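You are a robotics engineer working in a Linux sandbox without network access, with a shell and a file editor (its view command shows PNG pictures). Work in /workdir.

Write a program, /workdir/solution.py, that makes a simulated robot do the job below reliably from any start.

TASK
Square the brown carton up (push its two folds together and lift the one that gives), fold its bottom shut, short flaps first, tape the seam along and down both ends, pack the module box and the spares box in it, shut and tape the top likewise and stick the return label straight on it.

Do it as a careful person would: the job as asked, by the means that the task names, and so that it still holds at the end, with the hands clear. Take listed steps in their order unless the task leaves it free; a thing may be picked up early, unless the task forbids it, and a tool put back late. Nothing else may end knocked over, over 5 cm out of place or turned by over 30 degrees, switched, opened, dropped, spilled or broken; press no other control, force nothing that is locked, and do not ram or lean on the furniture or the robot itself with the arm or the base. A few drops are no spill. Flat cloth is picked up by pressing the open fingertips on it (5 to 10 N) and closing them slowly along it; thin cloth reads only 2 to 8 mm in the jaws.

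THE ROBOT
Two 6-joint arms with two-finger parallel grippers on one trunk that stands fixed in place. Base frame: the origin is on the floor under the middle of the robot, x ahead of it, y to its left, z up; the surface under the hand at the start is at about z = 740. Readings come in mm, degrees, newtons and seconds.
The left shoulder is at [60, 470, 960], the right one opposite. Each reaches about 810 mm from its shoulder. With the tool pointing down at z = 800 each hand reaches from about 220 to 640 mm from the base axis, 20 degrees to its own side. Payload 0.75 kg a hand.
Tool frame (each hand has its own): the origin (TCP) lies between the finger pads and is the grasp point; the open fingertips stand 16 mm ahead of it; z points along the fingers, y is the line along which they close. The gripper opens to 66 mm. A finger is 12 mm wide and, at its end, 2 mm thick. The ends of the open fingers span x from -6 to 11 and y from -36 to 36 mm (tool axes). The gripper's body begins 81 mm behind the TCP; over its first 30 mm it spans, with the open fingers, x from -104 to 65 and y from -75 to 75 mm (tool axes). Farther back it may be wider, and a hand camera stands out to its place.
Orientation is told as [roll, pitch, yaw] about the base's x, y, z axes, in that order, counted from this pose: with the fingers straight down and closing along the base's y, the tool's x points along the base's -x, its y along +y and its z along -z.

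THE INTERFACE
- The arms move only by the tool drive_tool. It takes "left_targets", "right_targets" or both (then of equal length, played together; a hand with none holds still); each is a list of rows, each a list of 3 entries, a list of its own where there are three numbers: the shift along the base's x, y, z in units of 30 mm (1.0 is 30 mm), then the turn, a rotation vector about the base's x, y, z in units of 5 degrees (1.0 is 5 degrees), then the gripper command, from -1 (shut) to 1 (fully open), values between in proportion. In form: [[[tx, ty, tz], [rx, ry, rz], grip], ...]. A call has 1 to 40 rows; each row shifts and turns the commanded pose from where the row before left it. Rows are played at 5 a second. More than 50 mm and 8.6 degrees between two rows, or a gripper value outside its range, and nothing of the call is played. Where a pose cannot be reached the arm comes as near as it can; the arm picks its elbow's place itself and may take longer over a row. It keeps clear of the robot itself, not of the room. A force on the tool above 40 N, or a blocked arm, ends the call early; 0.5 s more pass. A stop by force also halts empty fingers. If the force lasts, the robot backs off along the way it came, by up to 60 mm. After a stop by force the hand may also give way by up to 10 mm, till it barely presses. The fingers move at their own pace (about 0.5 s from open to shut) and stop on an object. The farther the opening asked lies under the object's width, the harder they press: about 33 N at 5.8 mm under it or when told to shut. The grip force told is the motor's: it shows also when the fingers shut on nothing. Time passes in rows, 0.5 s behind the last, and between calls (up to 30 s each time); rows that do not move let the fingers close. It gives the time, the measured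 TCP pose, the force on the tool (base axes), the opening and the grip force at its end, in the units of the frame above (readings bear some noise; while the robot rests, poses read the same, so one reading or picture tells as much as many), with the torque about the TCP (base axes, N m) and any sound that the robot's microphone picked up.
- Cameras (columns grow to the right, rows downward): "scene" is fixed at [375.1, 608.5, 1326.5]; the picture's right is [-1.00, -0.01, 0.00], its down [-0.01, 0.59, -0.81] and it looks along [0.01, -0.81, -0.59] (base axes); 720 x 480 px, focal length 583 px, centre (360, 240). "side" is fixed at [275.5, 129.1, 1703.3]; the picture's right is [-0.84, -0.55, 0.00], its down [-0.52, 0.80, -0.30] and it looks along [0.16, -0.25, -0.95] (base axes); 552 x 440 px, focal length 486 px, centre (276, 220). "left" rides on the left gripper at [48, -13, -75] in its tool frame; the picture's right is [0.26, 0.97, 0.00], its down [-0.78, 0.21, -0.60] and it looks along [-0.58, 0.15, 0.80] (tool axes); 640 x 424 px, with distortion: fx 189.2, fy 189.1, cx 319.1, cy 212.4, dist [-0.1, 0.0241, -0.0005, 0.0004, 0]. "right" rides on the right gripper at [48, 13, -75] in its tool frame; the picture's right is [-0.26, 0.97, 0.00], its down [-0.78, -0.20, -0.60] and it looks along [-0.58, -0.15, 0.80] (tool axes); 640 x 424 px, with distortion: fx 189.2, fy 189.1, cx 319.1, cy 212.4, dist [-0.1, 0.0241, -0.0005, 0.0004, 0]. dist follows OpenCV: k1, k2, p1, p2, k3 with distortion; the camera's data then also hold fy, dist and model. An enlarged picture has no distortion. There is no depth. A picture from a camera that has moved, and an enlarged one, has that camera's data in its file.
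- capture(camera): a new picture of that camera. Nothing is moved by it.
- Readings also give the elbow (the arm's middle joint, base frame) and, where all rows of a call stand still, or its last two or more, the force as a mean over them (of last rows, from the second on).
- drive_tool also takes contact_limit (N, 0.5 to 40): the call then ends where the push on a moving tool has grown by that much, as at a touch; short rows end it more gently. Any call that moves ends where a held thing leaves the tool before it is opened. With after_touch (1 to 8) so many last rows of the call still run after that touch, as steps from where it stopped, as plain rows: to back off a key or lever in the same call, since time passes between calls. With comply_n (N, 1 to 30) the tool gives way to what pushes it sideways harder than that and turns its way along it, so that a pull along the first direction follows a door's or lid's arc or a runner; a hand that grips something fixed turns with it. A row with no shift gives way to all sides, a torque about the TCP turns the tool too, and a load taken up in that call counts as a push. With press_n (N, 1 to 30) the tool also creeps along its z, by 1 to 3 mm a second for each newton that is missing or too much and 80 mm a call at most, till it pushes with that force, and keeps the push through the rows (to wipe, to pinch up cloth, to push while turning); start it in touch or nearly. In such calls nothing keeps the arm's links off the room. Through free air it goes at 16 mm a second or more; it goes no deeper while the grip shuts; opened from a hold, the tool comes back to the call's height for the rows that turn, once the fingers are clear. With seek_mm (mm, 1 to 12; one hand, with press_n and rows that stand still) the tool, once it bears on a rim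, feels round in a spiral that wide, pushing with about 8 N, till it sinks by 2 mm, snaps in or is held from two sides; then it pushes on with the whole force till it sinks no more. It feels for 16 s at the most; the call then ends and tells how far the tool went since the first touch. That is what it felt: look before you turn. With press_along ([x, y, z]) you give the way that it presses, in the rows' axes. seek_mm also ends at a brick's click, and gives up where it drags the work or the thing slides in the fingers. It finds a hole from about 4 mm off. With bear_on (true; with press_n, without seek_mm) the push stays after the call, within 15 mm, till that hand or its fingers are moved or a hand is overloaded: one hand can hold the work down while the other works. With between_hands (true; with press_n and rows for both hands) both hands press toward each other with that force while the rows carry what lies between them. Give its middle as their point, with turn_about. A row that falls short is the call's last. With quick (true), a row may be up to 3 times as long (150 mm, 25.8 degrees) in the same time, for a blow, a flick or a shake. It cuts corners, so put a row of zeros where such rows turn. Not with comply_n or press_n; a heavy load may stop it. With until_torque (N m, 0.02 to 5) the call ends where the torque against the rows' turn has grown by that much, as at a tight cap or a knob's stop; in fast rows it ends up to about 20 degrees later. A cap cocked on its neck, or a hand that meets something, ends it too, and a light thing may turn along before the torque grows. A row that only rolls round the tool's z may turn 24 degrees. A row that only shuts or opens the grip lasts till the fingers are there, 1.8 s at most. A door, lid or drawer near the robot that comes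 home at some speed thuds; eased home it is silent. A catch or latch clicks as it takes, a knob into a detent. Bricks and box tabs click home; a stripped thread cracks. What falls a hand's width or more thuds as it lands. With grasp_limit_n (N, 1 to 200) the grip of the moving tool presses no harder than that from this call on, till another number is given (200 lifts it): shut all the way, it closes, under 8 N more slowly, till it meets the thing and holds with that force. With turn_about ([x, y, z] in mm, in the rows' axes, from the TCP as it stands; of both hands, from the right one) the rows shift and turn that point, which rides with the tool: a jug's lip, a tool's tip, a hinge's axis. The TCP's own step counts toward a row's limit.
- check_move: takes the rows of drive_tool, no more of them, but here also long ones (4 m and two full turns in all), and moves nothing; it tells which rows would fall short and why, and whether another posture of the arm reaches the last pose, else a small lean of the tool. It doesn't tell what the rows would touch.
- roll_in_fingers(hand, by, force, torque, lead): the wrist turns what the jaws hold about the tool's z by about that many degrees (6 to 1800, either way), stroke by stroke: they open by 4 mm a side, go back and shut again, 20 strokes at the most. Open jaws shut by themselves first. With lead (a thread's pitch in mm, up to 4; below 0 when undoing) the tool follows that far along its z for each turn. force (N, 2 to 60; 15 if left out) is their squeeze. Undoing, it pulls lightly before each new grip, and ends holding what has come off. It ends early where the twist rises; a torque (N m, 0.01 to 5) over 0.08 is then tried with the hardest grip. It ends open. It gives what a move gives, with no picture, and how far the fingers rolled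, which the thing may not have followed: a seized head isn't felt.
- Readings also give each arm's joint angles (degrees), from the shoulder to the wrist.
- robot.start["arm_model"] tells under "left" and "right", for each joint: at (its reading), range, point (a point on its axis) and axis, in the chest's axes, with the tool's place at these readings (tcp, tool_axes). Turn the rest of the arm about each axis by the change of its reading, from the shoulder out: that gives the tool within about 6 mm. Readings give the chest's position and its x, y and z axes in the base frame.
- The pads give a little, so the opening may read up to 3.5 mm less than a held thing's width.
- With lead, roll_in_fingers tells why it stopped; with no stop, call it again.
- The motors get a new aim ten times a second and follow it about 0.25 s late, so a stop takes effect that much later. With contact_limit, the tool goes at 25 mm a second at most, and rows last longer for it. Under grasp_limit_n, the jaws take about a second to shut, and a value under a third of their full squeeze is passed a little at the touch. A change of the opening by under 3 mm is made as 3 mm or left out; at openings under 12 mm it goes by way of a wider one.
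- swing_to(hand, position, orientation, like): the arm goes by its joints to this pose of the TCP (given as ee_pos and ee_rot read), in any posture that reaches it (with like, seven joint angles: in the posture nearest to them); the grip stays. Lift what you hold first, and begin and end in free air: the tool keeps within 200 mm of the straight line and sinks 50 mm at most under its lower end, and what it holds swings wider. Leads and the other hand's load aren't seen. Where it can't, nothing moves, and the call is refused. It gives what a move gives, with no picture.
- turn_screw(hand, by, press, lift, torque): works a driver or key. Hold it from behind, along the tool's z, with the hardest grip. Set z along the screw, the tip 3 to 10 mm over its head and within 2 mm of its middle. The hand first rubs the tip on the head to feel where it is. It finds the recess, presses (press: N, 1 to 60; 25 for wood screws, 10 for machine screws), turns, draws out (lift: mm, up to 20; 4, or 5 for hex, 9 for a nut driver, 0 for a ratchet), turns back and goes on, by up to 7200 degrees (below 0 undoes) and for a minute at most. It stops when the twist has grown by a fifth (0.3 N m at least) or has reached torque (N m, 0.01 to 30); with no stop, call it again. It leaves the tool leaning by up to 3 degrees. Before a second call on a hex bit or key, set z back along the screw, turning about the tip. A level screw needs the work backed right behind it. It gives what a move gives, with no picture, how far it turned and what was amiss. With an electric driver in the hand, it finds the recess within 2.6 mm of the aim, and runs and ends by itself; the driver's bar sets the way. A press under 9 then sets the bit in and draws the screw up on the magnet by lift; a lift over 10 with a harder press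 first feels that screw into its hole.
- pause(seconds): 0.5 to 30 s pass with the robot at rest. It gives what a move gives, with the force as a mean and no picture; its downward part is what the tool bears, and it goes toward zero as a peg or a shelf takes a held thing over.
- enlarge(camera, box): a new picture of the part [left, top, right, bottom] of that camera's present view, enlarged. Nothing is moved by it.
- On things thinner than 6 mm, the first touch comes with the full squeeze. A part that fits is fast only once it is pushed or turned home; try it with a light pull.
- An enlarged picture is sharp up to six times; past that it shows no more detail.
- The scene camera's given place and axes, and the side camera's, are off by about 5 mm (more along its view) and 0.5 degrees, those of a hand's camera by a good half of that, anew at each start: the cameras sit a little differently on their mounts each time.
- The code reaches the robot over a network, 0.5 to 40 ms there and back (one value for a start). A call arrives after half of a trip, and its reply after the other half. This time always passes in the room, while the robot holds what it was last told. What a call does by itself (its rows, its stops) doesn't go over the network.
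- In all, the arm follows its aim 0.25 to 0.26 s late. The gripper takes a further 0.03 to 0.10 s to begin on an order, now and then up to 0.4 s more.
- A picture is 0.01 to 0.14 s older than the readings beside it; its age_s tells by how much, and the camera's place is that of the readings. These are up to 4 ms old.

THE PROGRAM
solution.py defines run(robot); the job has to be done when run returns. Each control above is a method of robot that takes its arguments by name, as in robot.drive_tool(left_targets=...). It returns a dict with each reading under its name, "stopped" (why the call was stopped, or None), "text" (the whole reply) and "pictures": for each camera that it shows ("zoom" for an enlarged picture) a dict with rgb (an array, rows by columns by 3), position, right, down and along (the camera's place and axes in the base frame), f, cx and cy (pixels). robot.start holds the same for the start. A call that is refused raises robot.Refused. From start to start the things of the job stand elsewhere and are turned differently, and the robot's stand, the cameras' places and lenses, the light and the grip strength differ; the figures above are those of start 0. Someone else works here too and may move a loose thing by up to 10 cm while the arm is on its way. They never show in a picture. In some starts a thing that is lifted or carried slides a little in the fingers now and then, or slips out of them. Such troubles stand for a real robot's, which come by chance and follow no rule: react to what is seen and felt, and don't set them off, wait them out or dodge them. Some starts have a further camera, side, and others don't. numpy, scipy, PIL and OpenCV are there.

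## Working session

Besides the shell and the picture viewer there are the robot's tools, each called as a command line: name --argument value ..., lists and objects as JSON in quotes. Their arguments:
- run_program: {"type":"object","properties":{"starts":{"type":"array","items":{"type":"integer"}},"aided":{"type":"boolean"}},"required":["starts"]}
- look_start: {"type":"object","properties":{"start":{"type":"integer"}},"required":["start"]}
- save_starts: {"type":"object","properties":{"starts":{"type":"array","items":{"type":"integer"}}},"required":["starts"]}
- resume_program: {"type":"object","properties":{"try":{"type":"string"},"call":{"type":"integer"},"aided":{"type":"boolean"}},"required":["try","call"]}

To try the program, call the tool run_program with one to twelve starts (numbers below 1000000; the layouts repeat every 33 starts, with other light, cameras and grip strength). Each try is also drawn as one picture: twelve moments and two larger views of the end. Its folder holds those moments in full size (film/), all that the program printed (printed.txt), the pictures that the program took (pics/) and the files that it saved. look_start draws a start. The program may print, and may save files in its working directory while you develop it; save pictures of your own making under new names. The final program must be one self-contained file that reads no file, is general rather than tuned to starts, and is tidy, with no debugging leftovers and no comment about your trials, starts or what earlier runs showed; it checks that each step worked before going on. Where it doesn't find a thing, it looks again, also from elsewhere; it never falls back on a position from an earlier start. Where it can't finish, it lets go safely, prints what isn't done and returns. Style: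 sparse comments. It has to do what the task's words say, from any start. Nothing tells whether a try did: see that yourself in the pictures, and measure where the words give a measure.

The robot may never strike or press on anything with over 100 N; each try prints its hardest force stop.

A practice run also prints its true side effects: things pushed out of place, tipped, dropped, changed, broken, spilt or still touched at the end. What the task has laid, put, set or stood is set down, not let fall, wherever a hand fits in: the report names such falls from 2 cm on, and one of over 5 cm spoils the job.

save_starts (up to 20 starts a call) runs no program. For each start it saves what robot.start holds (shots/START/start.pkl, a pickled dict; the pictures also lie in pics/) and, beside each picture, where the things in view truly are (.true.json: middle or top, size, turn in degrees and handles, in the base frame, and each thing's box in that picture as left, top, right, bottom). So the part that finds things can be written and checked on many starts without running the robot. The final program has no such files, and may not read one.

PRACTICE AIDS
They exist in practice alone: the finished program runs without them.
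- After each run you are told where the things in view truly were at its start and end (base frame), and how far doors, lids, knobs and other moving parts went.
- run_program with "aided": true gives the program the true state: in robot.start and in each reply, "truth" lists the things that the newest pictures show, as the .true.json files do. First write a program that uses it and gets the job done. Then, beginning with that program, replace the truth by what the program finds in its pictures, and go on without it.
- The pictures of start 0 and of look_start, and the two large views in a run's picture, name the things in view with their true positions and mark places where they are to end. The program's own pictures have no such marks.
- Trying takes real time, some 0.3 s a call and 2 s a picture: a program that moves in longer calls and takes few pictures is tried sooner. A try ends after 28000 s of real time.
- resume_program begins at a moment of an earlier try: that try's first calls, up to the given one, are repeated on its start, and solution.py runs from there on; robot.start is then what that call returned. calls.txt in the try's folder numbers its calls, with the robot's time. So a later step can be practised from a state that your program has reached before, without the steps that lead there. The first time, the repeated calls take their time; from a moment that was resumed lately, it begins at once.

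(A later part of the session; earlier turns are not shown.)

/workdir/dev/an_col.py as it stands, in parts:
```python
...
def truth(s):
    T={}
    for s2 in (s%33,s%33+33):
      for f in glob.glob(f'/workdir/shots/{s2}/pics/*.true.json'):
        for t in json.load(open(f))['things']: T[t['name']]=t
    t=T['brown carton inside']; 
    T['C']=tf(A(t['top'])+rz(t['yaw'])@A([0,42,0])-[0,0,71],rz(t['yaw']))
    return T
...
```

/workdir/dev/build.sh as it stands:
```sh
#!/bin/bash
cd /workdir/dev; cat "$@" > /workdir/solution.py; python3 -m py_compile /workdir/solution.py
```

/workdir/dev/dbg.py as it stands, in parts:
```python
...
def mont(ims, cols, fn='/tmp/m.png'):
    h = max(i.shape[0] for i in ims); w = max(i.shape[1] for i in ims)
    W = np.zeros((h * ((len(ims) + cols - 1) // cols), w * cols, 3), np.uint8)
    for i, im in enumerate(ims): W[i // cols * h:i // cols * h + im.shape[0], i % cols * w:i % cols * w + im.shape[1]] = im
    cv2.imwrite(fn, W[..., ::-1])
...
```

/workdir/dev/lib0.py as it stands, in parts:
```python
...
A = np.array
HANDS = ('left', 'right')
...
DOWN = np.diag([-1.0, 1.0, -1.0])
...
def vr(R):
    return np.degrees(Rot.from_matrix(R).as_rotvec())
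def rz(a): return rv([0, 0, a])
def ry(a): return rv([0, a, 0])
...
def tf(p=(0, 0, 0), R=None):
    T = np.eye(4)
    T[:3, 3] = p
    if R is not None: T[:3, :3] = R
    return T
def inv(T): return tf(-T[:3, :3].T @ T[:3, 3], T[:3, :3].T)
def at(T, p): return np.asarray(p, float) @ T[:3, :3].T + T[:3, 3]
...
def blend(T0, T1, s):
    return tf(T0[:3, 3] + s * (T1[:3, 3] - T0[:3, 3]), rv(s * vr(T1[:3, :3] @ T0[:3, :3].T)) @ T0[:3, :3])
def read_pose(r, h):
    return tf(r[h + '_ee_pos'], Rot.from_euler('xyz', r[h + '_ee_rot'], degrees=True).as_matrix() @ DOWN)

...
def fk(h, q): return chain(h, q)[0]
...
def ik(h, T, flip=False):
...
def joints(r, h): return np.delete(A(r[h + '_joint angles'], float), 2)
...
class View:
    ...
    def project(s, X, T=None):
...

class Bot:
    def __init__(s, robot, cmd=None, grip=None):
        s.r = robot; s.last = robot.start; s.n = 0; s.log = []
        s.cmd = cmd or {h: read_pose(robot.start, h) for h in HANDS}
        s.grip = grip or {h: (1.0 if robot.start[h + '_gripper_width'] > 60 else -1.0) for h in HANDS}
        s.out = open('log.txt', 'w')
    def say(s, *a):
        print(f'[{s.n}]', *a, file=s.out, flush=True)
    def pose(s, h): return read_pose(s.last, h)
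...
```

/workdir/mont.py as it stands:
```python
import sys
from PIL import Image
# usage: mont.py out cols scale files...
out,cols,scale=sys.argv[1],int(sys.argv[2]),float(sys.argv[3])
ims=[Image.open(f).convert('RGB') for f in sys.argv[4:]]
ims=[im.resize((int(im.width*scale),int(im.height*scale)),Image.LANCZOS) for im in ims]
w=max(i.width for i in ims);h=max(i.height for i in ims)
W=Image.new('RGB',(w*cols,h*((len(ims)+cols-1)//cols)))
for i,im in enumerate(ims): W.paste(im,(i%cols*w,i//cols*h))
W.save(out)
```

```bash
cd /workdir/dev; python3 - <<'E'
s=open('lib0.py').read()
i=s.index('class Bot:')
s=s[:i]+'''
def tool(p, head, tilt=0., roll=0.):
    """Fingertips at p, leaning so that they point toward heading `head`; roll turns about the fingers."""
    R = rz(head) @ ry(-tilt) @ rz(roll) @ DOWN
    return tf(A(p, float) - 16 * R[:, 2], R)
def tip(T): return at(T, [0, 0, 16])

class Bot:
    def __init__(s, robot, dq=None, state=None):
        s.r = robot; s.last = robot.start; s.n = 0; s.log = []
        s.dq = dq or {h: np.zeros(6) for h in HANDS}
        s.cmd = {h: s.pose(h) for h in HANDS}
        s.bias = {h: np.zeros(3) for h in HANDS}
        s.raw = {h: read_pose(s.last, h) for h in HANDS}
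        s.grip = {h: 1.0 for h in HANDS}
        s.out = open('log.txt', 'w'); s.truth = {}
        if state: s.__dict__.update(state)
    def say(s, *a):
        print(f'[{s.n}]', *a, file=s.out, flush=True)
    def pose(s, h):
        q = joints(s.last, h)
        return fk(h, q + s.dq[h]) @ inv(fk(h, q)) @ read_pose(s.last, h)
    def to_raw(s, h, T):
        q = ik(h, T, joints(s.last, h)[4] < 0)
        if q is None: raise ValueError(f'{h} cannot reach {T[:3, 3].round()}')
        return fk(h, q - s.dq[h])
    def force(s, h): return A(s.last[h + '_contact_force'])
    def call(s, name, **k):
        s.n += 1
        r = getattr(s.r, name)(**k)
        if 'left_ee_pos' in r: s.last = r
        return r
    def record(s, tag, r):
        s.log.append(dict(tag=tag, n=s.n, r=r, state=pickle.loads(pickle.dumps({k: getattr(s, k) for k in ('cmd', 'raw', 'bias', 'grip', 'n', 'dq')}))))
    def save(s): pickle.dump(s.log, open('log.pkl', 'wb'))
    def look(s, cam, tag='', box=None):
        r = s.call('capture', camera=cam) if box is None else s.call('enlarge', camera=cam, box=box)
        s.now = {t['name']: t for t in r.get('truth', [])}
        s.truth.update(s.now)
        s.record(tag or cam, {**s.last, **r})
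        v = View(list(r['pictures'].values())[0])
        if tag: cv2.imwrite(f'{s.n:03d}_{tag}.png', v.rgb[..., ::-1])
        return v
    def report(s):
        o = []
        for n, t in s.now.items():
            if n == 'brown carton': o.append(f"C{t['centre']} y{t['yaw']} t{t['tilt']}")
            elif 'carton' in n and 'now' in t: o.append(''.join(w[:2] for w in n.split()[2:]) + f" {t['now']:.0f}")
            elif 'gun' in n: o.append(f"G{t['centre']} y{t['yaw']} t{t['tilt']}")
        s.say('TRUE', ' '.join(sorted(o)))
    def snap(s, tag, cam='scene', centre=None, size=220):
        box = None
        if centre is not None:
            v = s.fixed[cam]; u = v.project(centre); H, W = v.rgb.shape[:2]
            w = min(size * v.f / np.linalg.norm(A(centre) - v.T[:3, 3]), H / 2)
            u = np.clip(u, [w, w], [W - w, H - w])
            box = [int(u[0] - w), int(u[1] - w * H / W), int(u[0] + w), int(u[1] + w * H / W)]
        v = s.look(cam, tag, box); s.report()
        return v
    def go(s, left=None, right=None, gl=None, gr=None, step=30., turn=6., hold=0, **k):
        paths = {h: (p if isinstance(p, list) else [p]) for h, p in zip(HANDS, (left, right)) if p is not None}
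        for h, g in zip(HANDS, (gl, gr)):
            if g is not None:
                s.grip[h] = g
                if h not in paths: paths[h] = [s.cmd[h]]
        m = max(len(p) for p in paths.values())
        paths = {h: [s.cmd[h]] + p + [p[-1]] * (m - len(p)) for h, p in paths.items()}
        seq = {h: [] for h in paths}
        for i in range(m):
            n = 1
            for p in paths.values():
                n = max(n, np.linalg.norm(p[i + 1][:3, 3] - p[i][:3, 3]) / step, np.linalg.norm(vr(p[i + 1][:3, :3] @ p[i][:3, :3].T)) / turn)
            n = int(np.ceil(n - 1e-6))
            for h, p in paths.items(): seq[h] += [blend(p[i], p[i + 1], (j + 1) / n) for j in range(n)]
        for h in seq: seq[h] += [seq[h][-1]] * hold
        N = len(next(iter(seq.values())))
        for i in range(0, N, 40):
            rows = {}
            for h in seq:
                rows[h + '_targets'] = []
                for T in seq[h][i:i + 40]:
                    c = s.raw[h]; U = s.to_raw(h, T); U[:3, 3] += s.bias[h]
                    rows[h + '_targets'].append([((U[:3, 3] - c[:3, 3]) / 30).tolist(), (vr(U[:3, :3] @ c[:3, :3].T) / 5).tolist(), float(s.grip[h])])
                    s.cmd[h] = T; s.raw[h] = U
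            r = s.call('drive_tool', **rows, **k)
            extra = [f'{a}: {b}' for a, b in r.items() if not any(w in a for w in ('_ee_', 'contact_force', 'moment', 'gripper_width', 'grip_force', 'joint', 'elbow', 'chest', 'text', 'clock', 'truth', 'pictures', 'mean force')) and b is not None]
            s.say(' | '.join(f"{h[0]} {tip(s.pose(h)).round(0)} e{(s.pose(h)[:3, 3] - s.cmd[h][:3, 3]).round(0)} F{s.force(h).round(0)} w{r[h + '_gripper_width']}" for h in seq), *extra)
            if r['stopped'] or 'press_n' in k or 'comply_n' in k:
                for h in seq: s.cmd[h] = s.pose(h); s.raw[h] = read_pose(r, h); s.bias[h] = np.zeros(3)
            s.record('go', r)
            if r['stopped']: break
        return r
    def settle(s, *hs, tol=1.5, n=4, mask=(1, 1, 1)):
        for i in range(n):
            e = {h: (s.cmd[h][:3, 3] - s.pose(h)[:3, 3]) * mask for h in hs}
            e = {h: d for h, d in e.items() if np.linalg.norm(d) > tol}
            if not e: break
            for h, d in e.items(): s.bias[h] = s.bias[h] + d * 0.9
            s.go(**{h: s.cmd[h] for h in e}, hold=1)
    def shift(s, h, d, **k):
        return s.go(**{h: tf(d) @ s.cmd[h]}, **k)
np.set_printoptions(suppress=True, linewidth=200)
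DQ28 = {'left': A([-0.1, 0.6, -0.9, -0.6, 1.5, 1.5]), 'right': A([-0.5, -0.2, 0, 1.4, 0.4, 1.2])}
def run(robot):
    b = Bot(robot, DQ28, STATE)
    if not STATE: b.fixed = {c: View(p) for c, p in robot.start['pictures'].items()}
    try: main(b)
    finally: b.save()
STATE = None
'''
open('lib0.py','w').write(s)
E
cat > resume.py <<'E'
# usage: resume.py run call  -> writes state.py
import sys,pickle,base64,numpy as np
run,n=sys.argv[1],int(sys.argv[2])
L=pickle.load(open(f'/workdir/runs/{run}/log.pkl','rb'))
e=[e for e in L if e['n']<=n][-1]; st=dict(e['state']); st['n']=n
start=int(run.split('start')[1])
d=pickle.load(open(f'/workdir/shots/{start}/start.pkl','rb'))
fx={c:{k:(v if k!='rgb' else v.shape) for k,v in p.items()} for c,p in d['pictures'].items()}
open('/workdir/dev/state.py','w').write(f"\nimport base64\nSTATE = pickle.loads(base64.b64decode({base64.b64encode(pickle.dumps(st))!r}))\nSTATE['fixed'] = {{c: View({{**p, 'rgb': np.zeros(p['rgb'], np.uint8)}}) for c, p in pickle.loads(base64.b64decode({base64.b64encode(pickle.dumps(fx))!r})).items()}}\n")
E
cat > t_sq.py <<'E'

def main(b):
    C = tf([358.5, -160, 740], rz(-90.2))
    mid = at(C, [60, 0, 50])
    L = lambda x, z: tool(at(C, [x, 0, z]), -90, 35)
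    Rr = lambda x, z, t=45: tool(at(C, [x, 0, z]), 90, t, -90)
    b.go(left=L(-115, 150), right=Rr(260, 150), gr=-1)
    b.go(left=L(-115, 25), right=Rr(260, 25))
    b.settle('left', 'right')
    for h in HANDS:
        b.shift(h, [0, 0, -40], step=3, contact_limit=4)
        b.shift(h, [0, 0, 0], hold=2)
    b.snap('a', centre=mid)
    b.snap('a', 'side', centre=mid)
    b.look('left', 'l'); b.look('right', 'r')
E
./build.sh lib0.py t_sq.py
```

```text
(no output)
```

run_program --starts '[28]' --aided true

```text
start 28: the program ran to its end; ended at 13 s after 12 calls; force stops 0; side effects: none; picture: runs/007_start28/film.png
truly, at the start (base frame, mm): brown carton middle [359.0, -160.0, 742.0], turned -90.0 degrees; module box middle [288.0, 29.0, 755.0], turned 1.0 degrees; brown carton inside top [317.0, -160.0, 813.0], turned -90.0 degrees; spares box middle [296.0, 159.0, 756.0], turned -97.0 degrees; return label middle [446.0, 105.0, 815.0], turned -68.0 degrees; label feeder middle [477.0, 117.0, 777.0], turned -68.0 degrees; brown carton back wall middle [358.0, -300.0, 751.0], turned to 178.0 degrees (shut 90.0, open 0.0); brown carton left wall middle [359.0, -130.0, 748.0], turned to 2.0 degrees (shut 90.0, open 0.0); brown carton back bottom flap middle [274.0, -300.0, 751.0], turned to 0.0 degrees (shut 90.0, open 0.0); brown carton back top flap middle [442.0, -301.0, 751.0], turned to 0.0 degrees (shut 90.0, open 0.0); brown carton right wall middle [358.0, -330.0, 744.0], turned to 2.0 degrees (shut 90.0, open 0.0); brown carton front bottom flap middle [275.0, -160.0, 742.0], turned to 0.0 degrees (shut 90.0, open 0.0); brown carton left bottom flap middle [279.0, -130.0, 748.0], turned to 0.0 degrees (shut 90.0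, open 0.0); power socket middle [325.0, 310.0, 749.0], turned 3.0 degrees; guide pin middle [390.0, 310.0, 753.0], turned -87.0 degrees; brown carton front top flap middle [443.0, -161.0, 742.0], turned to 0.0 degrees (shut 90.0, open 0.0)
truly, at the end (base frame, mm): brown carton middle [359.0, -160.0, 742.0], turned -90.0 degrees; module box middle [288.0, 29.0, 755.0], turned 1.0 degrees; brown carton inside top [317.0, -160.0, 813.0], turned -90.0 degrees; spares box middle [296.0, 159.0, 756.0], turned -97.0 degrees; return label middle [446.0, 105.0, 815.0], turned -68.0 degrees; brown carton left wall middle [359.0, -130.0, 748.0], turned to 2.0 degrees (shut 90.0, open 0.0); brown carton right wall middle [358.0, -330.0, 744.0], turned to 2.0 degrees (shut 90.0, open 0.0); brown carton left bottom flap middle [279.0, -130.0, 748.0], turned to 0.0 degrees (shut 90.0, open 0.0); brown carton left top flap middle [439.0, -131.0, 748.0], turned to 0.0 degrees (shut 90.0, open 0.0); brown carton right top flap middle [438.0, -331.0, 744.0], turned to -0.0 degrees (shut 90.0, open 0.0); brown carton right bottom flap middle [278.0, -330.0, 744.0], turned to -0.0 degrees (shut 90.0, open 0.0); brown carton back wall middle [358.0, -300.0, 751.0], turned to 178.0 degrees (shut 90.0, open 0.0); brown carton front bottom flap middle [275.0, -160.0, 742.0], turned to 0.0 degrees (shut 90.0, open 0.0); brown carton front top flap middle [443.0, -161.0, 742.0], turned to 0.0 degrees (shut 90.0, open 0.0); brown carton back top flap middle [442.0, -301.0, 751.0], turned to 0.0 degrees (shut 90.0, open 0.0); brown carton back bottom flap middle [274.0, -300.0, 751.0], turned to 0.0 degrees (shut 90.0, open 0.0)
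truly, parts that move: brown carton back wall turns from 90 (shut) to 0 (open) degrees: 178 at the start, 178 to 178 on the way, 178 at the end; brown carton left wall turns from 90 (shut) to 0 (open) degrees: 2 at the start, 2 to 2 on the way, 2 at the end; brown carton back bottom flap turns from 90 (shut) to 0 (open) degrees: 0 at the start, 0 to 0 on the way, 0 at the end; brown carton back top flap turns from 90 (shut) to 0 (open) degrees: 0 at the start, 0 to 0 on the way, 0 at the end; brown carton right wall turns from 90 (shut) to 0 (open) degrees: 2 at the start, 2 to 2 on the way, 2 at the end; brown carton front bottom flap turns from 90 (shut) to 0 (open) degrees: 0 at the start, 0 to 0 on the way, 0 at the end; brown carton left bottom flap turns from 90 (shut) to 0 (open) degrees: 0 at the start, 0 to 0 on the way, 0 at the end; brown carton front top flap turns from 90 (shut) to 0 (open) degrees: 0 at the start, 0 to 0 on the way, 0 at the end
```

```bash
cd /workdir; cat > dev/see.sh <<'E'
#!/bin/bash
# usage: see.sh [cols] [scale] [glob] : log + montage of the newest run
d=$(ls -d /workdir/runs/* | tail -1); echo $d; cut -c1-260 $d/log.txt | tail -${TAIL:-60}
ls $d/${3:-[0-9]*_*.png} >/dev/null 2>&1 && python3 /workdir/mont.py /tmp/m.png ${1:-3} ${2:-0.7} $d/${3:-[0-9]*_*.png}
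E
chmod +x dev/see.sh; dev/see.sh 2 0.8
```

```text
/workdir/runs/007_start28
[1] l [355. -42. 889.] e[-3.  3. -1.] F[-7.  8.  0.] w66.0 | r [ 357. -420.  894.] e[-1. -0.  4.] F[-0.  0.  3.] w0.0
[2] l [356. -42. 765.] e[-3.  3.  0.] F[-4.  5.  4.] w66.0 | r [ 352. -419.  770.] e[-6.  0.  5.] F[-6.  1.  5.] w0.0
[3] l [357. -44. 764.] e[-1.  1. -1.] F[-7.  9.  3.] w66.0 | r [ 357. -419.  765.] e[-0.  0. -1.] F[-6.  1.  5.] w0.0
[4] l [358. -45. 765.] e[-1.  0.  0.] F[-7.  9.  4.] w66.0
[5] l [358. -44. 745.] e[-1.  1. 20.] F[-1.  2.  2.] w65.8 stopped: stopped in row 9 (left hand): the force on the tool changed by as much as was asked; the commanded pose now lies on the row's line, as far along as the tool got stopped in row 9 (left hand): t
[6] l [357. -44. 745.] e[-0.  0.  0.] F[-3.  4.  2.] w65.8
[7] r [ 358. -419.  762.] e[-0.  0. 37.] F[ 0. -1. -4.] w0.0 stopped: stopped in row 3 (right hand): the force on the tool changed by as much as was asked; the commanded pose now lies on the row's line, as far along as the tool got stopped in row 3 (right hand
[8] r [ 357. -419.  762.] e[-0.  0. -0.] F[ 2. -1. -3.] w0.0
[9] TRUE C[359.0, -160.0, 742.0] y-90.0 t0 babofl 0 batofl 0 bawa 178 frbofl 0 frtofl 0 lebofl 0 letofl 0 lewa 2 ribofl -0 ritofl -0 riwa 2
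[10] TRUE C[359.0, -160.0, 742.0] y-90.0 t0 babofl 0 batofl 0 bawa 178 frbofl 0 frtofl 0 lebofl 0 letofl 0 lewa 2 ribofl -0 ritofl -0 riwa 2
```

View /tmp/m.png

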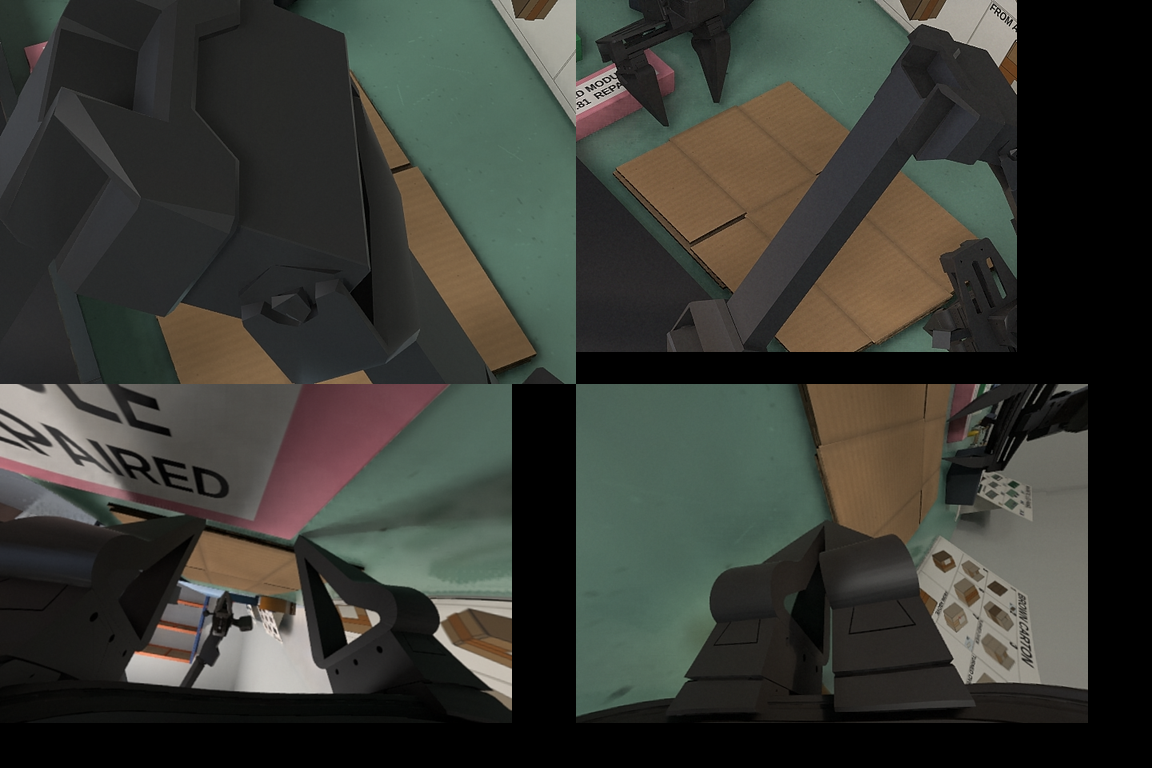

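```bash
cd /workdir/dev; grep -m1 stopped ../runs/007_start28/log.txt | cut -c60-700; cat > t_g.py <<'E'

def main(b):
    v = b.fixed['scene']
    p = A([350, -120, 1000.])
    b.go(right=tf([250, -500, 1100], DOWN))
    d = v.T[:3, 3] - p; hd = np.degrees(np.arctan2(d[1], d[0])); el = np.degrees(np.arctan2(d[2], np.hypot(*d[:2])))
    p = A([330, 0, 950.])
    d = v.T[:3, 3] - p; hd = np.degrees(np.arctan2(d[1], d[0])); el = np.degrees(np.arctan2(d[2], np.hypot(*d[:2])))
    for roll, g in ((0, 1), (0, -1), (-90, -1)):
        T = tool(p, hd, el, roll)
        b.go(left=T, gl=g, hold=3)
        T = b.pose('left')
        w = b.snap('g', centre=at(T, [0, 0, -70]), size=200)
        img = cv2.resize(w.rgb, None, fx=1.5, fy=1.5, interpolation=cv2.INTER_CUBIC)
        img = (255 * (img / 255.) ** 0.6).astype(np.uint8)
        ax = 1 if roll == 0 else 0
        for k in range(-120, 121, 20):
            P = np.zeros((2, 3)); P[:, ax] = k; P[:, 2] = [20, -200]
            cv2.polylines(img, [(w.project(at(T, P)) * 1.5).astype(np.int32)], False, (255, 0, 0) if k == 0 else (255, 255, 0), 1)
        for k in range(20, -201, -20):
            P = np.zeros((2, 3)); P[:, ax] = [-120, 120]; P[:, 2] = k
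            cv2.polylines(img, [(w.project(at(T, P)) * 1.5).astype(np.int32)], False, (255, 0, 0) if k == 0 else (255, 255, 0), 1)
        cv2.imwrite(f'grid{b.n}.png', img[:, 150:930, ::-1])
E
./build.sh lib0.py t_g.py
```

```text
stopped: stopped in row 9 (left hand): the force on the tool changed by as much as was asked; the commanded pose now lies on the row's line, as far along as the tool got stopped in row 9 (left hand): the force on the tool changed by as much as was asked; the commanded pose now lies on the row's line, as far along as the tool got
```

run_program --starts '[28]'

```text
start 28: the program ran to its end; ended at 13 s after 7 calls; force stops 0; side effects: none; picture: runs/008_start28/film.png
truly, at the start (base frame, mm): brown carton middle [359.0, -160.0, 742.0], turned -90.0 degrees; module box middle [288.0, 29.0, 755.0], turned 1.0 degrees; brown carton inside top [317.0, -160.0, 813.0], turned -90.0 degrees; spares box middle [296.0, 159.0, 756.0], turned -97.0 degrees; return label middle [446.0, 105.0, 815.0], turned -68.0 degrees; label feeder middle [477.0, 117.0, 777.0], turned -68.0 degrees; brown carton back wall middle [358.0, -300.0, 751.0], turned to 178.0 degrees (shut 90.0, open 0.0); brown carton left wall middle [359.0, -130.0, 748.0], turned to 2.0 degrees (shut 90.0, open 0.0); brown carton back bottom flap middle [274.0, -300.0, 751.0], turned to 0.0 degrees (shut 90.0, open 0.0); brown carton back top flap middle [442.0, -301.0, 751.0], turned to 0.0 degrees (shut 90.0, open 0.0); brown carton right wall middle [358.0, -330.0, 744.0], turned to 2.0 degrees (shut 90.0, open 0.0); brown carton front bottom flap middle [275.0, -160.0, 742.0], turned to 0.0 degrees (shut 90.0, open 0.0); brown carton left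 bottom flap middle [279.0, -130.0, 748.0], turned to 0.0 degrees (shut 90.0, open 0.0); power socket middle [325.0, 310.0, 749.0], turned 3.0 degrees; guide pin middle [390.0, 310.0, 753.0], turned -87.0 degrees; brown carton front top flap middle [443.0, -161.0, 742.0], turned to 0.0 degrees (shut 90.0, open 0.0)
truly, at the end (base frame, mm): brown carton middle [359.0, -160.0, 742.0], turned -90.0 degrees; module box middle [288.0, 29.0, 755.0], turned 1.0 degrees; brown carton inside top [317.0, -160.0, 813.0], turned -90.0 degrees; spares box middle [296.0, 159.0, 756.0], turned -97.0 degrees; return label middle [446.0, 105.0, 815.0], turned -68.0 degrees; brown carton left wall middle [359.0, -130.0, 748.0], turned to 2.0 degrees (shut 90.0, open 0.0); label feeder middle [477.0, 117.0, 777.0], turned -68.0 degrees; brown carton left bottom flap middle [279.0, -130.0, 748.0], turned to 0.0 degrees (shut 90.0, open 0.0); brown carton left top flap middle [439.0, -131.0, 748.0], turned to 0.0 degrees (shut 90.0, open 0.0); brown carton front bottom flap middle [275.0, -160.0, 742.0], turned to 0.0 degrees (shut 90.0, open 0.0); brown carton front top flap middle [443.0, -161.0, 742.0], turned to 0.0 degrees (shut 90.0, open 0.0); power socket middle [325.0, 310.0, 749.0], turned 3.0 degrees; guide pin middle [390.0, 310.0, 753.0], turned -87.0 degrees; brown carton back wall middle [358.0, -300.0, 751.0], turned to 178.0 degrees (shut 90.0, open 0.0); brown carton back bottom flap middle [274.0, -300.0, 751.0], turned to 0.0 degrees (shut 90.0, open 0.0); guide pin middle [450.0, 310.0, 753.0], turned -95.0 degrees
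truly, parts that move: brown carton back wall turns from 90 (shut) to 0 (open) degrees: 178 at the start, 178 to 178 on the way, 178 at the end; brown carton left wall turns from 90 (shut) to 0 (open) degrees: 2 at the start, 2 to 2 on the way, 2 at the end; brown carton back bottom flap turns from 90 (shut) to 0 (open) degrees: 0 at the start, 0 to 0 on the way, 0 at the end; brown carton back top flap turns from 90 (shut) to 0 (open) degrees: 0 at the start, 0 to 0 on the way, 0 at the end; brown carton right wall turns from 90 (shut) to 0 (open) degrees: 2 at the start, 2 to 2 on the way, 2 at the end; brown carton front bottom flap turns from 90 (shut) to 0 (open) degrees: 0 at the start, 0 to 0 on the way, 0 at the end; brown carton left bottom flap turns from 90 (shut) to 0 (open) degrees: 0 at the start, 0 to 0 on the way, 0 at the end; brown carton front top flap turns from 90 (shut) to 0 (open) degrees: 0 at the start, 0 to 0 on the way, 0 at the end
```

```bash
cd /workdir; dev/see.sh 3 0.85 'grid*.png'
```

```text
/workdir/runs/008_start28
[1] r [ 252. -499. 1088.] e[2. 1. 4.] F[ 6. -1.  3.] w66.0
[2] l [328.   3. 950.] e[-2.  2. -0.] F[-7.  9. -2.] w66.0
[3] TRUE 
[4] l [328.   3. 948.] e[-1.  3. -2.] F[-4.  6. -1.] w0.0
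[5] TRUE 
[6] l [331.   4. 949.] e[ 1.  3. -1.] F[-2.  3.  2.] w0.0
[7] TRUE 
```

View /tmp/m.png

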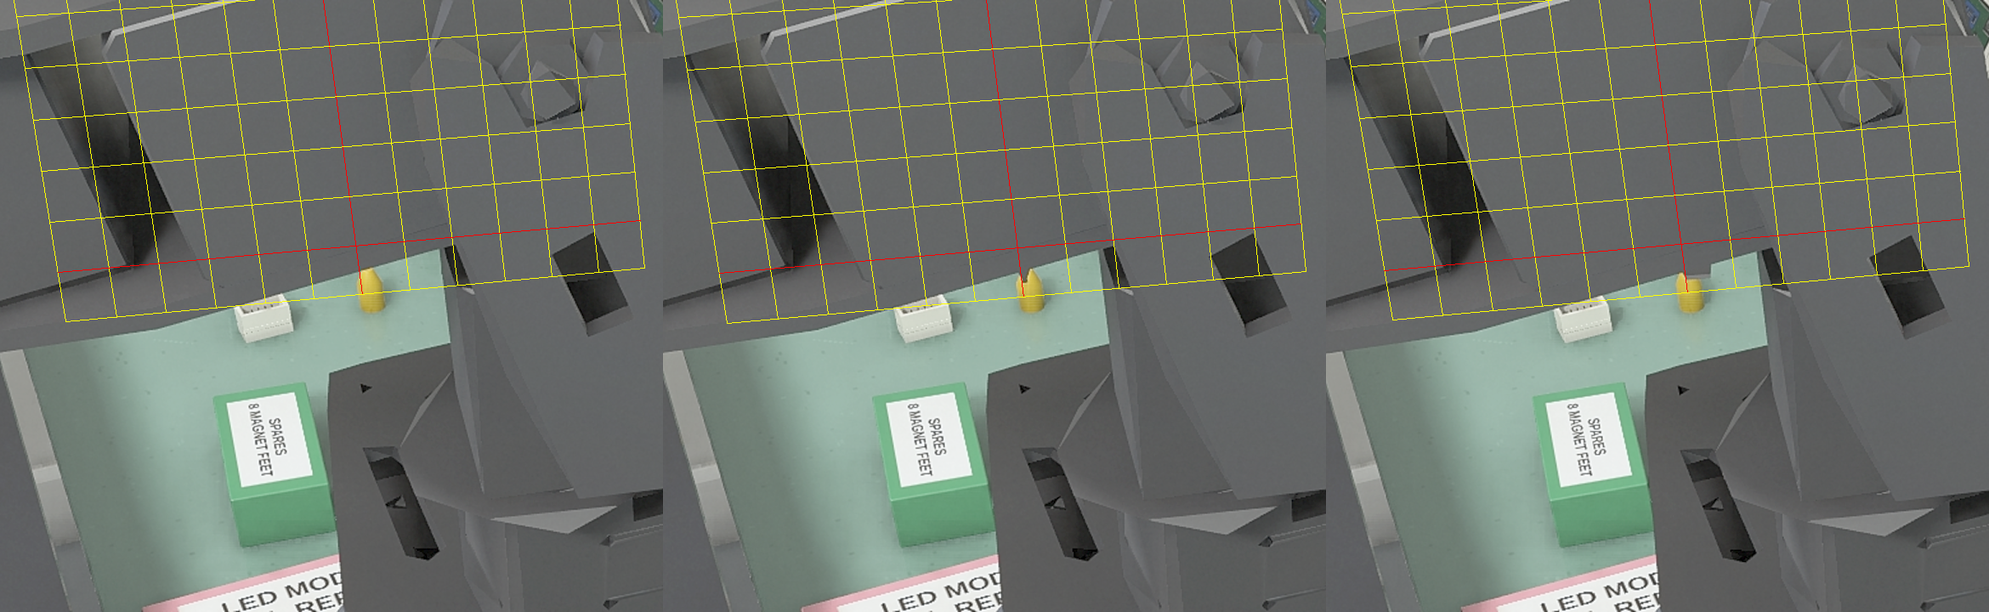

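```bash
cd /workdir/dev; sed -i 's/b.go(right=tf(\[250, -500, 1100\], DOWN))/b.go(right=tf([400, -500, 1050], DOWN)); b.go(right=tf([380, -780, 1000], rz(-45) @ DOWN))/; s/size=200/size=190/' t_g.py; ./build.sh lib0.py t_g.py
```

```text
(no output)
```

run_program --starts '[28]'

```text
start 28: the program ran to its end; ended at 16 s after 8 calls; force stops 0; side effects: none; picture: runs/009_start28/film.png
truly, at the start (base frame, mm): brown carton middle [359.0, -160.0, 742.0], turned -90.0 degrees; module box middle [288.0, 29.0, 755.0], turned 1.0 degrees; brown carton inside top [317.0, -160.0, 813.0], turned -90.0 degrees; spares box middle [296.0, 159.0, 756.0], turned -97.0 degrees; return label middle [446.0, 105.0, 815.0], turned -68.0 degrees; label feeder middle [477.0, 117.0, 777.0], turned -68.0 degrees; brown carton back wall middle [358.0, -300.0, 751.0], turned to 178.0 degrees (shut 90.0, open 0.0); brown carton left wall middle [359.0, -130.0, 748.0], turned to 2.0 degrees (shut 90.0, open 0.0); brown carton back bottom flap middle [274.0, -300.0, 751.0], turned to 0.0 degrees (shut 90.0, open 0.0); brown carton back top flap middle [442.0, -301.0, 751.0], turned to 0.0 degrees (shut 90.0, open 0.0); brown carton right wall middle [358.0, -330.0, 744.0], turned to 2.0 degrees (shut 90.0, open 0.0); brown carton front bottom flap middle [275.0, -160.0, 742.0], turned to 0.0 degrees (shut 90.0, open 0.0); brown carton left bottom flap middle [279.0, -130.0, 748.0], turned to 0.0 degrees (shut 90.0, open 0.0); power socket middle [325.0, 310.0, 749.0], turned 3.0 degrees; guide pin middle [390.0, 310.0, 753.0], turned -87.0 degrees; brown carton front top flap middle [443.0, -161.0, 742.0], turned to 0.0 degrees (shut 90.0, open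 0.0)
truly, at the end (base frame, mm): brown carton middle [359.0, -160.0, 742.0], turned -90.0 degrees; module box middle [288.0, 29.0, 755.0], turned 1.0 degrees; brown carton inside top [317.0, -160.0, 813.0], turned -90.0 degrees; spares box middle [296.0, 159.0, 756.0], turned -97.0 degrees; return label middle [446.0, 105.0, 815.0], turned -68.0 degrees; brown carton left wall middle [359.0, -130.0, 748.0], turned to 2.0 degrees (shut 90.0, open 0.0); label feeder middle [477.0, 117.0, 777.0], turned -68.0 degrees; brown carton left bottom flap middle [279.0, -130.0, 748.0], turned to 0.0 degrees (shut 90.0, open 0.0); brown carton left top flap middle [439.0, -131.0, 748.0], turned to 0.0 degrees (shut 90.0, open 0.0); brown carton front bottom flap middle [275.0, -160.0, 742.0], turned to 0.0 degrees (shut 90.0, open 0.0); brown carton front top flap middle [443.0, -161.0, 742.0], turned to 0.0 degrees (shut 90.0, open 0.0); short red bar middle [415.0, -975.0, 749.0], turned -2.0 degrees; yellow dot middle [510.0, -975.0, 749.0], turned -91.0 degrees; blue tape gun middle [513.0, -564.0, 769.0], turned 6.0 degrees; power socket middle [325.0, 310.0, 749.0], turned 3.0 degrees; guide pin middle [390.0, 310.0, 753.0], turned -87.0 degrees
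truly, parts that move: brown carton back wall turns from 90 (shut) to 0 (open) degrees: 178 at the start, 178 to 178 on the way, 178 at the end; brown carton left wall turns from 90 (shut) to 0 (open) degrees: 2 at the start, 2 to 2 on the way, 2 at the end; brown carton back bottom flap turns from 90 (shut) to 0 (open) degrees: 0 at the start, 0 to 0 on the way, 0 at the end; brown carton back top flap turns from 90 (shut) to 0 (open) degrees: 0 at the start, 0 to 0 on the way, 0 at the end; brown carton right wall turns from 90 (shut) to 0 (open) degrees: 2 at the start, 2 to 2 on the way, 2 at the end; brown carton front bottom flap turns from 90 (shut) to 0 (open) degrees: 0 at the start, 0 to 0 on the way, 0 at the end; brown carton left bottom flap turns from 90 (shut) to 0 (open) degrees: 0 at the start, 0 to 0 on the way, 0 at the end; brown carton front top flap turns from 90 (shut) to 0 (open) degrees: 0 at the start, 0 to 0 on the way, 0 at the end
```

```bash
cd /workdir; TAIL=1 dev/see.sh 3 0.85 'grid*.png'
```

```text
/workdir/runs/009_start28
[8] TRUE 
```

View /tmp/m.png

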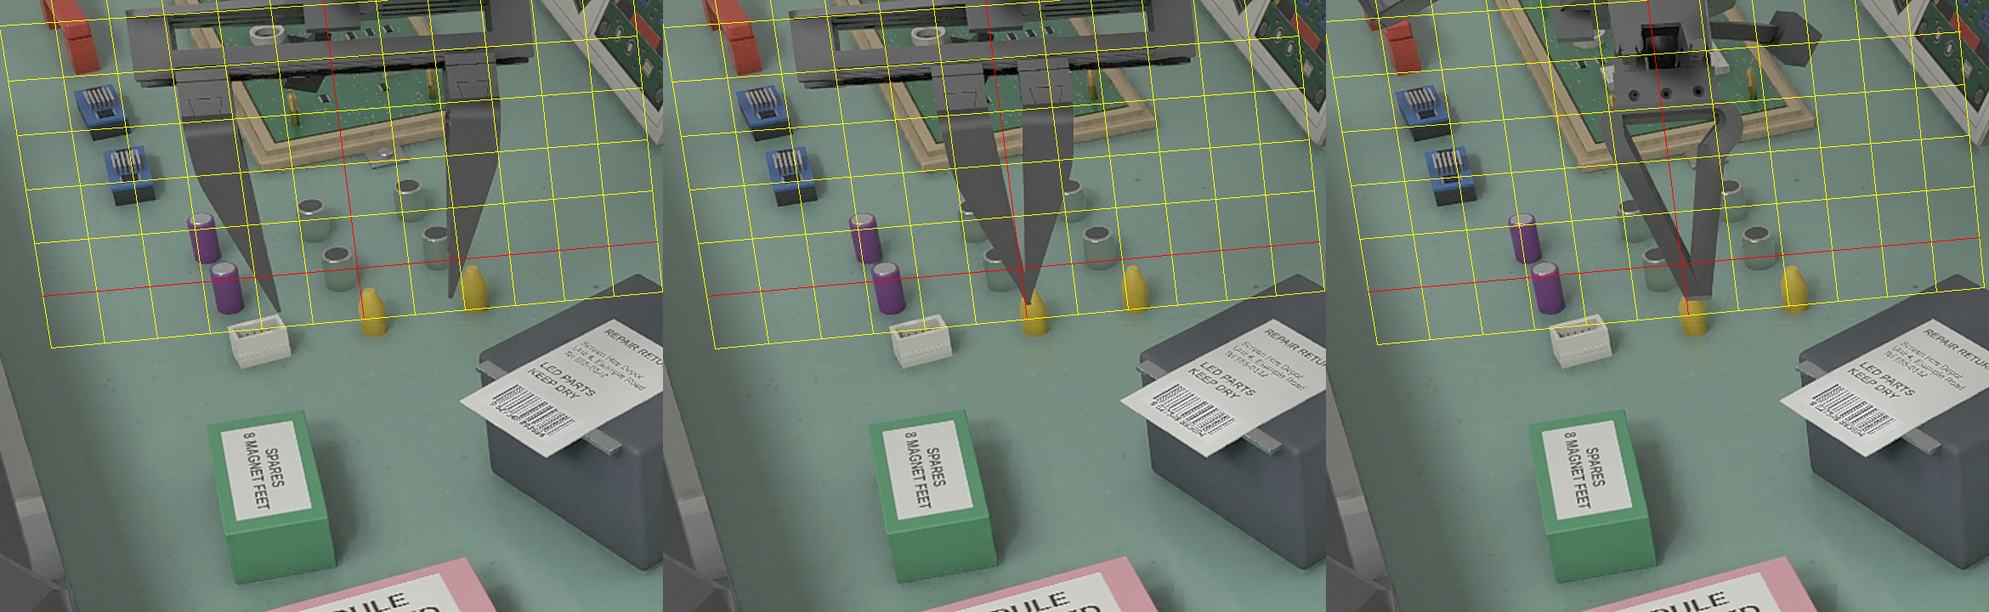

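```bash
cd /workdir/dev; sed -i "s/extra = \[f'{a}: {b}' for/extra = [f'{a}: {b}'[:130] for/" lib0.py; cat > t_sq.py <<'E'

def main(b):
    C = tf([358.5, -160, 740], rz(-90.2))
    mid = at(C, [60, 0, 50])
    L = lambda x, z: tool(at(C, [x, 0, z]), -90, 35)
    Rr = lambda x, z, t=35: tool(at(C, [x, 0, z]), 90, t, -90)
    b.go(left=L(-115, 150), right=Rr(260, 150), gr=-1)
    b.go(left=L(-112, 20), right=Rr(255, 15))
    b.settle('left', 'right')
    for h in HANDS:
        r = b.shift(h, [0, 0, 0], hold=6, press_n=2, press_along=[0, 0, -1])
    print(r['text'])
    def see():
        b.snap('a', 'side', centre=mid, size=260)
    see()
    b.go(left=L(-97, 6), right=Rr(236, 1), step=4, hold=1)
    see()
    for a in (6, 12, 30, 60, 90, 110):
        a0 = locals().get('prev', 0)
        b.go(right=[Rr(100 + 132 * np.cos(np.radians(t)), 1 + 132 * np.sin(np.radians(t))) for t in np.linspace(a0, a, 4)[1:]], step=10, hold=1)
        prev = a
        see()
    b.shift('right', [0, -120, 0], step=15)
    see()
    b.call('pause', seconds=10)
    see()
E
./build.sh lib0.py t_sq.py
```

```text
(no output)
```

run_program --starts '[28]' --aided true

```text
start 28: the program ran to its end; ended at 40 s after 27 calls; force stops 0; side effects: none; picture: runs/010_start28/film.png
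truly, at the start (base frame, mm): brown carton middle [359.0, -160.0, 742.0], turned -90.0 degrees; module box middle [288.0, 29.0, 755.0], turned 1.0 degrees; brown carton inside top [317.0, -160.0, 813.0], turned -90.0 degrees; spares box middle [296.0, 159.0, 756.0], turned -97.0 degrees; return label middle [446.0, 105.0, 815.0], turned -68.0 degrees; label feeder middle [477.0, 117.0, 777.0], turned -68.0 degrees; brown carton back wall middle [358.0, -300.0, 751.0], turned to 178.0 degrees (shut 90.0, open 0.0); brown carton left wall middle [359.0, -130.0, 748.0], turned to 2.0 degrees (shut 90.0, open 0.0); brown carton back bottom flap middle [274.0, -300.0, 751.0], turned to 0.0 degrees (shut 90.0, open 0.0); brown carton back top flap middle [442.0, -301.0, 751.0], turned to 0.0 degrees (shut 90.0, open 0.0); brown carton right wall middle [358.0, -330.0, 744.0], turned to 2.0 degrees (shut 90.0, open 0.0); brown carton front bottom flap middle [275.0, -160.0, 742.0], turned to 0.0 degrees (shut 90.0, open 0.0); brown carton left bottom flap middle [279.0, -130.0, 748.0], turned to 0.0 degrees (shut 90.0, open 0.0); power socket middle [325.0, 310.0, 749.0], turned 3.0 degrees; guide pin middle [390.0, 310.0, 753.0], turned -87.0 degrees; brown carton front top flap middle [443.0, -161.0, 742.0], turned to 0.0 degrees (shut 90.0, open 0.0)
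truly, at the end (base frame, mm): brown carton middle [389.0, -137.0, 742.0], turned -90.0 degrees; module box middle [288.0, 29.0, 755.0], turned 1.0 degrees; brown carton inside top [347.0, -136.0, 813.0], turned -90.0 degrees; spares box middle [296.0, 159.0, 756.0], turned -97.0 degrees; return label middle [446.0, 105.0, 815.0], turned -68.0 degrees; brown carton left wall middle [390.0, -107.0, 748.0], turned to 2.0 degrees (shut 90.0, open 0.0); brown carton left top flap middle [470.0, -107.0, 748.0], turned to 0.1 degrees (shut 90.0, open 0.0); brown carton left bottom flap middle [310.0, -106.0, 748.0], turned to 0.2 degrees (shut 90.0, open 0.0); brown carton front top flap middle [473.0, -137.0, 742.0], turned to 0.1 degrees (shut 90.0, open 0.0); brown carton front bottom flap middle [306.0, -136.0, 742.0], turned to 0.0 degrees (shut 90.0, open 0.0); label feeder middle [477.0, 117.0, 777.0], turned -68.0 degrees; blue tape gun middle [513.0, -564.0, 769.0], turned 6.0 degrees; brown carton right wall middle [389.0, -307.0, 744.0], turned to 2.0 degrees (shut 90.0, open 0.0); brown carton right top flap middle [469.0, -307.0, 744.0], turned to 0.1 degrees (shut 90.0, open 0.0); brown carton right bottom flap middle [309.0, -306.0, 744.0], turned to 0.1 degrees (shut 90.0, open 0.0); brown carton back wall middle [389.0, -277.0, 751.0], turned to 178.0 degrees (shut 90.0, open 0.0)
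truly, parts that move: brown carton back wall turns from 90 (shut) to 0 (open) degrees: 178 at the start, 178 to 178 on the way, 178 at the end; brown carton left wall turns from 90 (shut) to 0 (open) degrees: 2 at the start, 2 to 2 on the way, 2 at the end; brown carton back bottom flap turns from 90 (shut) to 0 (open) degrees: 0 at the start, 0 to 0 on the way, 0 at the end; brown carton back top flap turns from 90 (shut) to 0 (open) degrees: 0 at the start, 0 to 0 on the way, 0 at the end; brown carton right wall turns from 90 (shut) to 0 (open) degrees: 2 at the start, 2 to 2 on the way, 2 at the end; brown carton front bottom flap turns from 90 (shut) to 0 (open) degrees: 0 at the start, 0 to 0 on the way, 0 at the end; brown carton left bottom flap turns from 90 (shut) to 0 (open) degrees: 0 at the start, 0 to 0.2 on the way, 0.2 at the end; brown carton front top flap turns from 90 (shut) to 0 (open) degrees: 0 at the start, 0 to 0.1 on the way, 0.1 at the end
clock: 13.2
left_ee_pos: [359.6, -38.4, 762.2]
left_ee_rot: [0.2, -35.1, -91.1]
left_contact_force: [-5.4, 7.2, 4.5]
left_mean force: [-5.67, 7.56, 4.78]
left_moment: [0.12, 0.07, -0.15]
left_gripper_width: 66.0
left_grip_force: 0.1
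left_joint angles: [52.6, 48.2, 0.0, 81.1, 45.5, 29.7, -74.6]
left_elbow: [220.2, 261.0, 1116.0]
right_ee_pos: [355.4, -423.6, 762.6]
right_ee_rot: [34.9, -0.8, 2.1]
right_contact_force: [0.4, -1.6, 4.4]
right_mean force: [2.27, -1.19, 1.72]
right_moment: [0.21, 0.16, 0.17]
right_gripper_width: 0.0
right_grip_force: 21.2
right_joint angles: [-12.9, 26.4, 0.0, 130.4, 51.0, 45.7, -59.0]
right_elbow: [242.0, -511.9, 1202.0]
right joints allow a turn about the tool's z of: [230.0, -110.0]
chest position: [0.1, 0.2, 960.0]
chest axes: [[1.0, 0.0, 0.0], [0.0, 1.0, 0.0], [0.0, 0.0, 1.0]]
```

```bash
cd /workdir; dev/see.sh 5 0.7
```

```text
/workdir/runs/010_start28
[1] l [355. -42. 889.] e[-4.  3. -1.] F[-6.  8.  1.] w66.0 | r [ 357. -419.  894.] e[-1.  1.  4.] F[-1.  0.  3.] w0.0
[2] l [358. -44. 760.] e[-1.  4.  0.] F[-4.  5.  4.] w66.0 | r [ 355. -415.  759.] e[-3. -0.  4.] F[-1. -1.  4.] w0.0
[3] l [358. -47. 759.] e[-1.  1. -1.] F[-5.  8.  3.] w66.0 | r [ 354. -414.  755.] e[-3.  1. -0.] F[-6.  0.  5.] w0.0
[4] l [359. -48. 760.] e[ 0.  0. -0.] F[-7.  9.  4.] w66.0 | r [ 360. -415.  754.] e[ 2. -0. -1.] F[-7.  1.  4.] w0.0
[5] r [ 360. -415.  754.] e[ 2. -0. -1.] F[-2.  1.  1.] w0.0
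[6] r [ 359. -415.  754.] e[ 1. -0. -1.] F[ 5. -2. -3.] w0.0
[7] l [357. -47. 748.] e[ -1.   1. -12.] F[-4.  8.  6.] w66.0
[8] r [ 359. -415.  752.] e[ 1.  0. -3.] F[ 0. -2.  4.] w0.0
[9] TRUE C[359.0, -160.0, 742.0] y-90.0 t0 babofl 0 batofl 0 bawa 178 frbofl 0 frtofl 0 lebofl 0 letofl 0 lewa 2 ribofl -0 ritofl -0 riwa 2
[10] l [362. -61. 746.] e[ 3.  2. -0.] F[-8. 13.  7.] w66.0 | r [ 360. -400.  742.] e[ 2. -4.  1.] F[ 2. -6.  9.] w0.0
[11] TRUE C[360.0, -160.0, 742.0] y-91.0 t0 babofl 0 batofl 0 bawa 178 frbofl 0 frtofl 0 lebofl 0 letofl 0 lewa 2 ribofl -0 ritofl -0 riwa 2
[12] r [ 359. -400.  749.] e[ 1. -8. -6.] F[ 6. -8. -9.] w0.0
[13] TRUE C[360.0, -161.0, 744.0] y-91.0 t1 babofl 0 batofl 0 bawa 178 frbofl 0 frtofl 0 lebofl 0 letofl 0 lewa 2 ribofl -0 ritofl -0 riwa 2
[14] r [ 360. -399.  763.] e[  2. -10.  -5.] F[ 7. -8. -8.] w0.0
[15] TRUE C[360.0, -161.0, 748.0] y-91.0 t4 babofl 0 batofl 0 bawa 178 frbofl 0 frtofl 0 lebofl 0 letofl 0 lewa 2 ribofl -0 ritofl -0 riwa 2
[16] r [ 363. -394.  800.] e[  5. -20.  -7.] F[  5. -14.  -5.] w0.0
[17] TRUE C[362.0, -159.0, 759.0] y-90.0 t10 babofl 0 batofl 0 bawa 178 frbofl 0 frtofl 0 lebofl 0 letofl 0 lewa 2 ribofl -0 ritofl -0 riwa 2
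[18] r [ 375. -377.  848.] e[ 16. -51.  -7.] F[-4.  1.  2.] w0.0 stopped: stopped in row 10 (right hand): the arm was blocked (hand on something outside); the commanded pose is now the measured o stops so far: 1 stopped in row 10 (right hand): the arm was bloc
[19] TRUE C[371.0, -150.0, 773.0] y-90.0 t18 babofl 0 batofl 0 bawa 178 frbofl 0 frtofl 0 lebofl 0 letofl 0 lewa 2 ribofl -0 ritofl -0 riwa 2
[20] r [ 380. -364.  861.] e[  20. -103.  -12.] F[-2.  1.  1.] w0.0 stopped: stopped in row 9 (right hand): the arm was blocked (hand on something outside); the commanded pose is now the measured on stops so far: 2 stopped in row 9 (right hand): the arm was bl
[21] TRUE C[378.0, -139.0, 776.0] y-90.0 t20 babofl 0 batofl 0 bawa 178 frbofl 0 frtofl 0 lebofl 0 letofl 0 lewa 2 ribofl -0 ritofl -0 riwa 2
[22] r [ 391. -353.  865.] e[  31. -137.    1.] F[3. 1. 1.] w0.0 stopped: stopped in row 9 (right hand): the arm was blocked (hand on something outside); the commanded pose is now the measured on stops so far: 3 stopped in row 9 (right hand): the arm was block
[23] TRUE C[390.0, -128.0, 777.0] y-90.0 t21 babofl 0 batofl 0 bawa 178 frbofl 0 frtofl 0 lebofl 0 letofl 0 lewa 2 ribofl -0 ritofl -0 riwa 2
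[24] r [ 388. -469.  866.] e[-4.  3.  0.] F[-7.  4.  0.] w0.0 stops so far: 3
[25] TRUE C[389.0, -137.0, 742.0] y-90.0 t0 G[513.0, -564.0, 769.0] y6.0 t0 bawa 178 frbofl 0 frtofl 0 lebofl 0 letofl 0 lewa 2 ribofl 0 ritofl 0 riwa 2
[27] TRUE C[389.0, -137.0, 742.0] y-90.0 t0 G[513.0, -564.0, 769.0] y6.0 t0 bawa 178 frbofl 0 frtofl 0 lebofl 0 letofl 0 lewa 2 ribofl 0 ritofl 0 riwa 2
```

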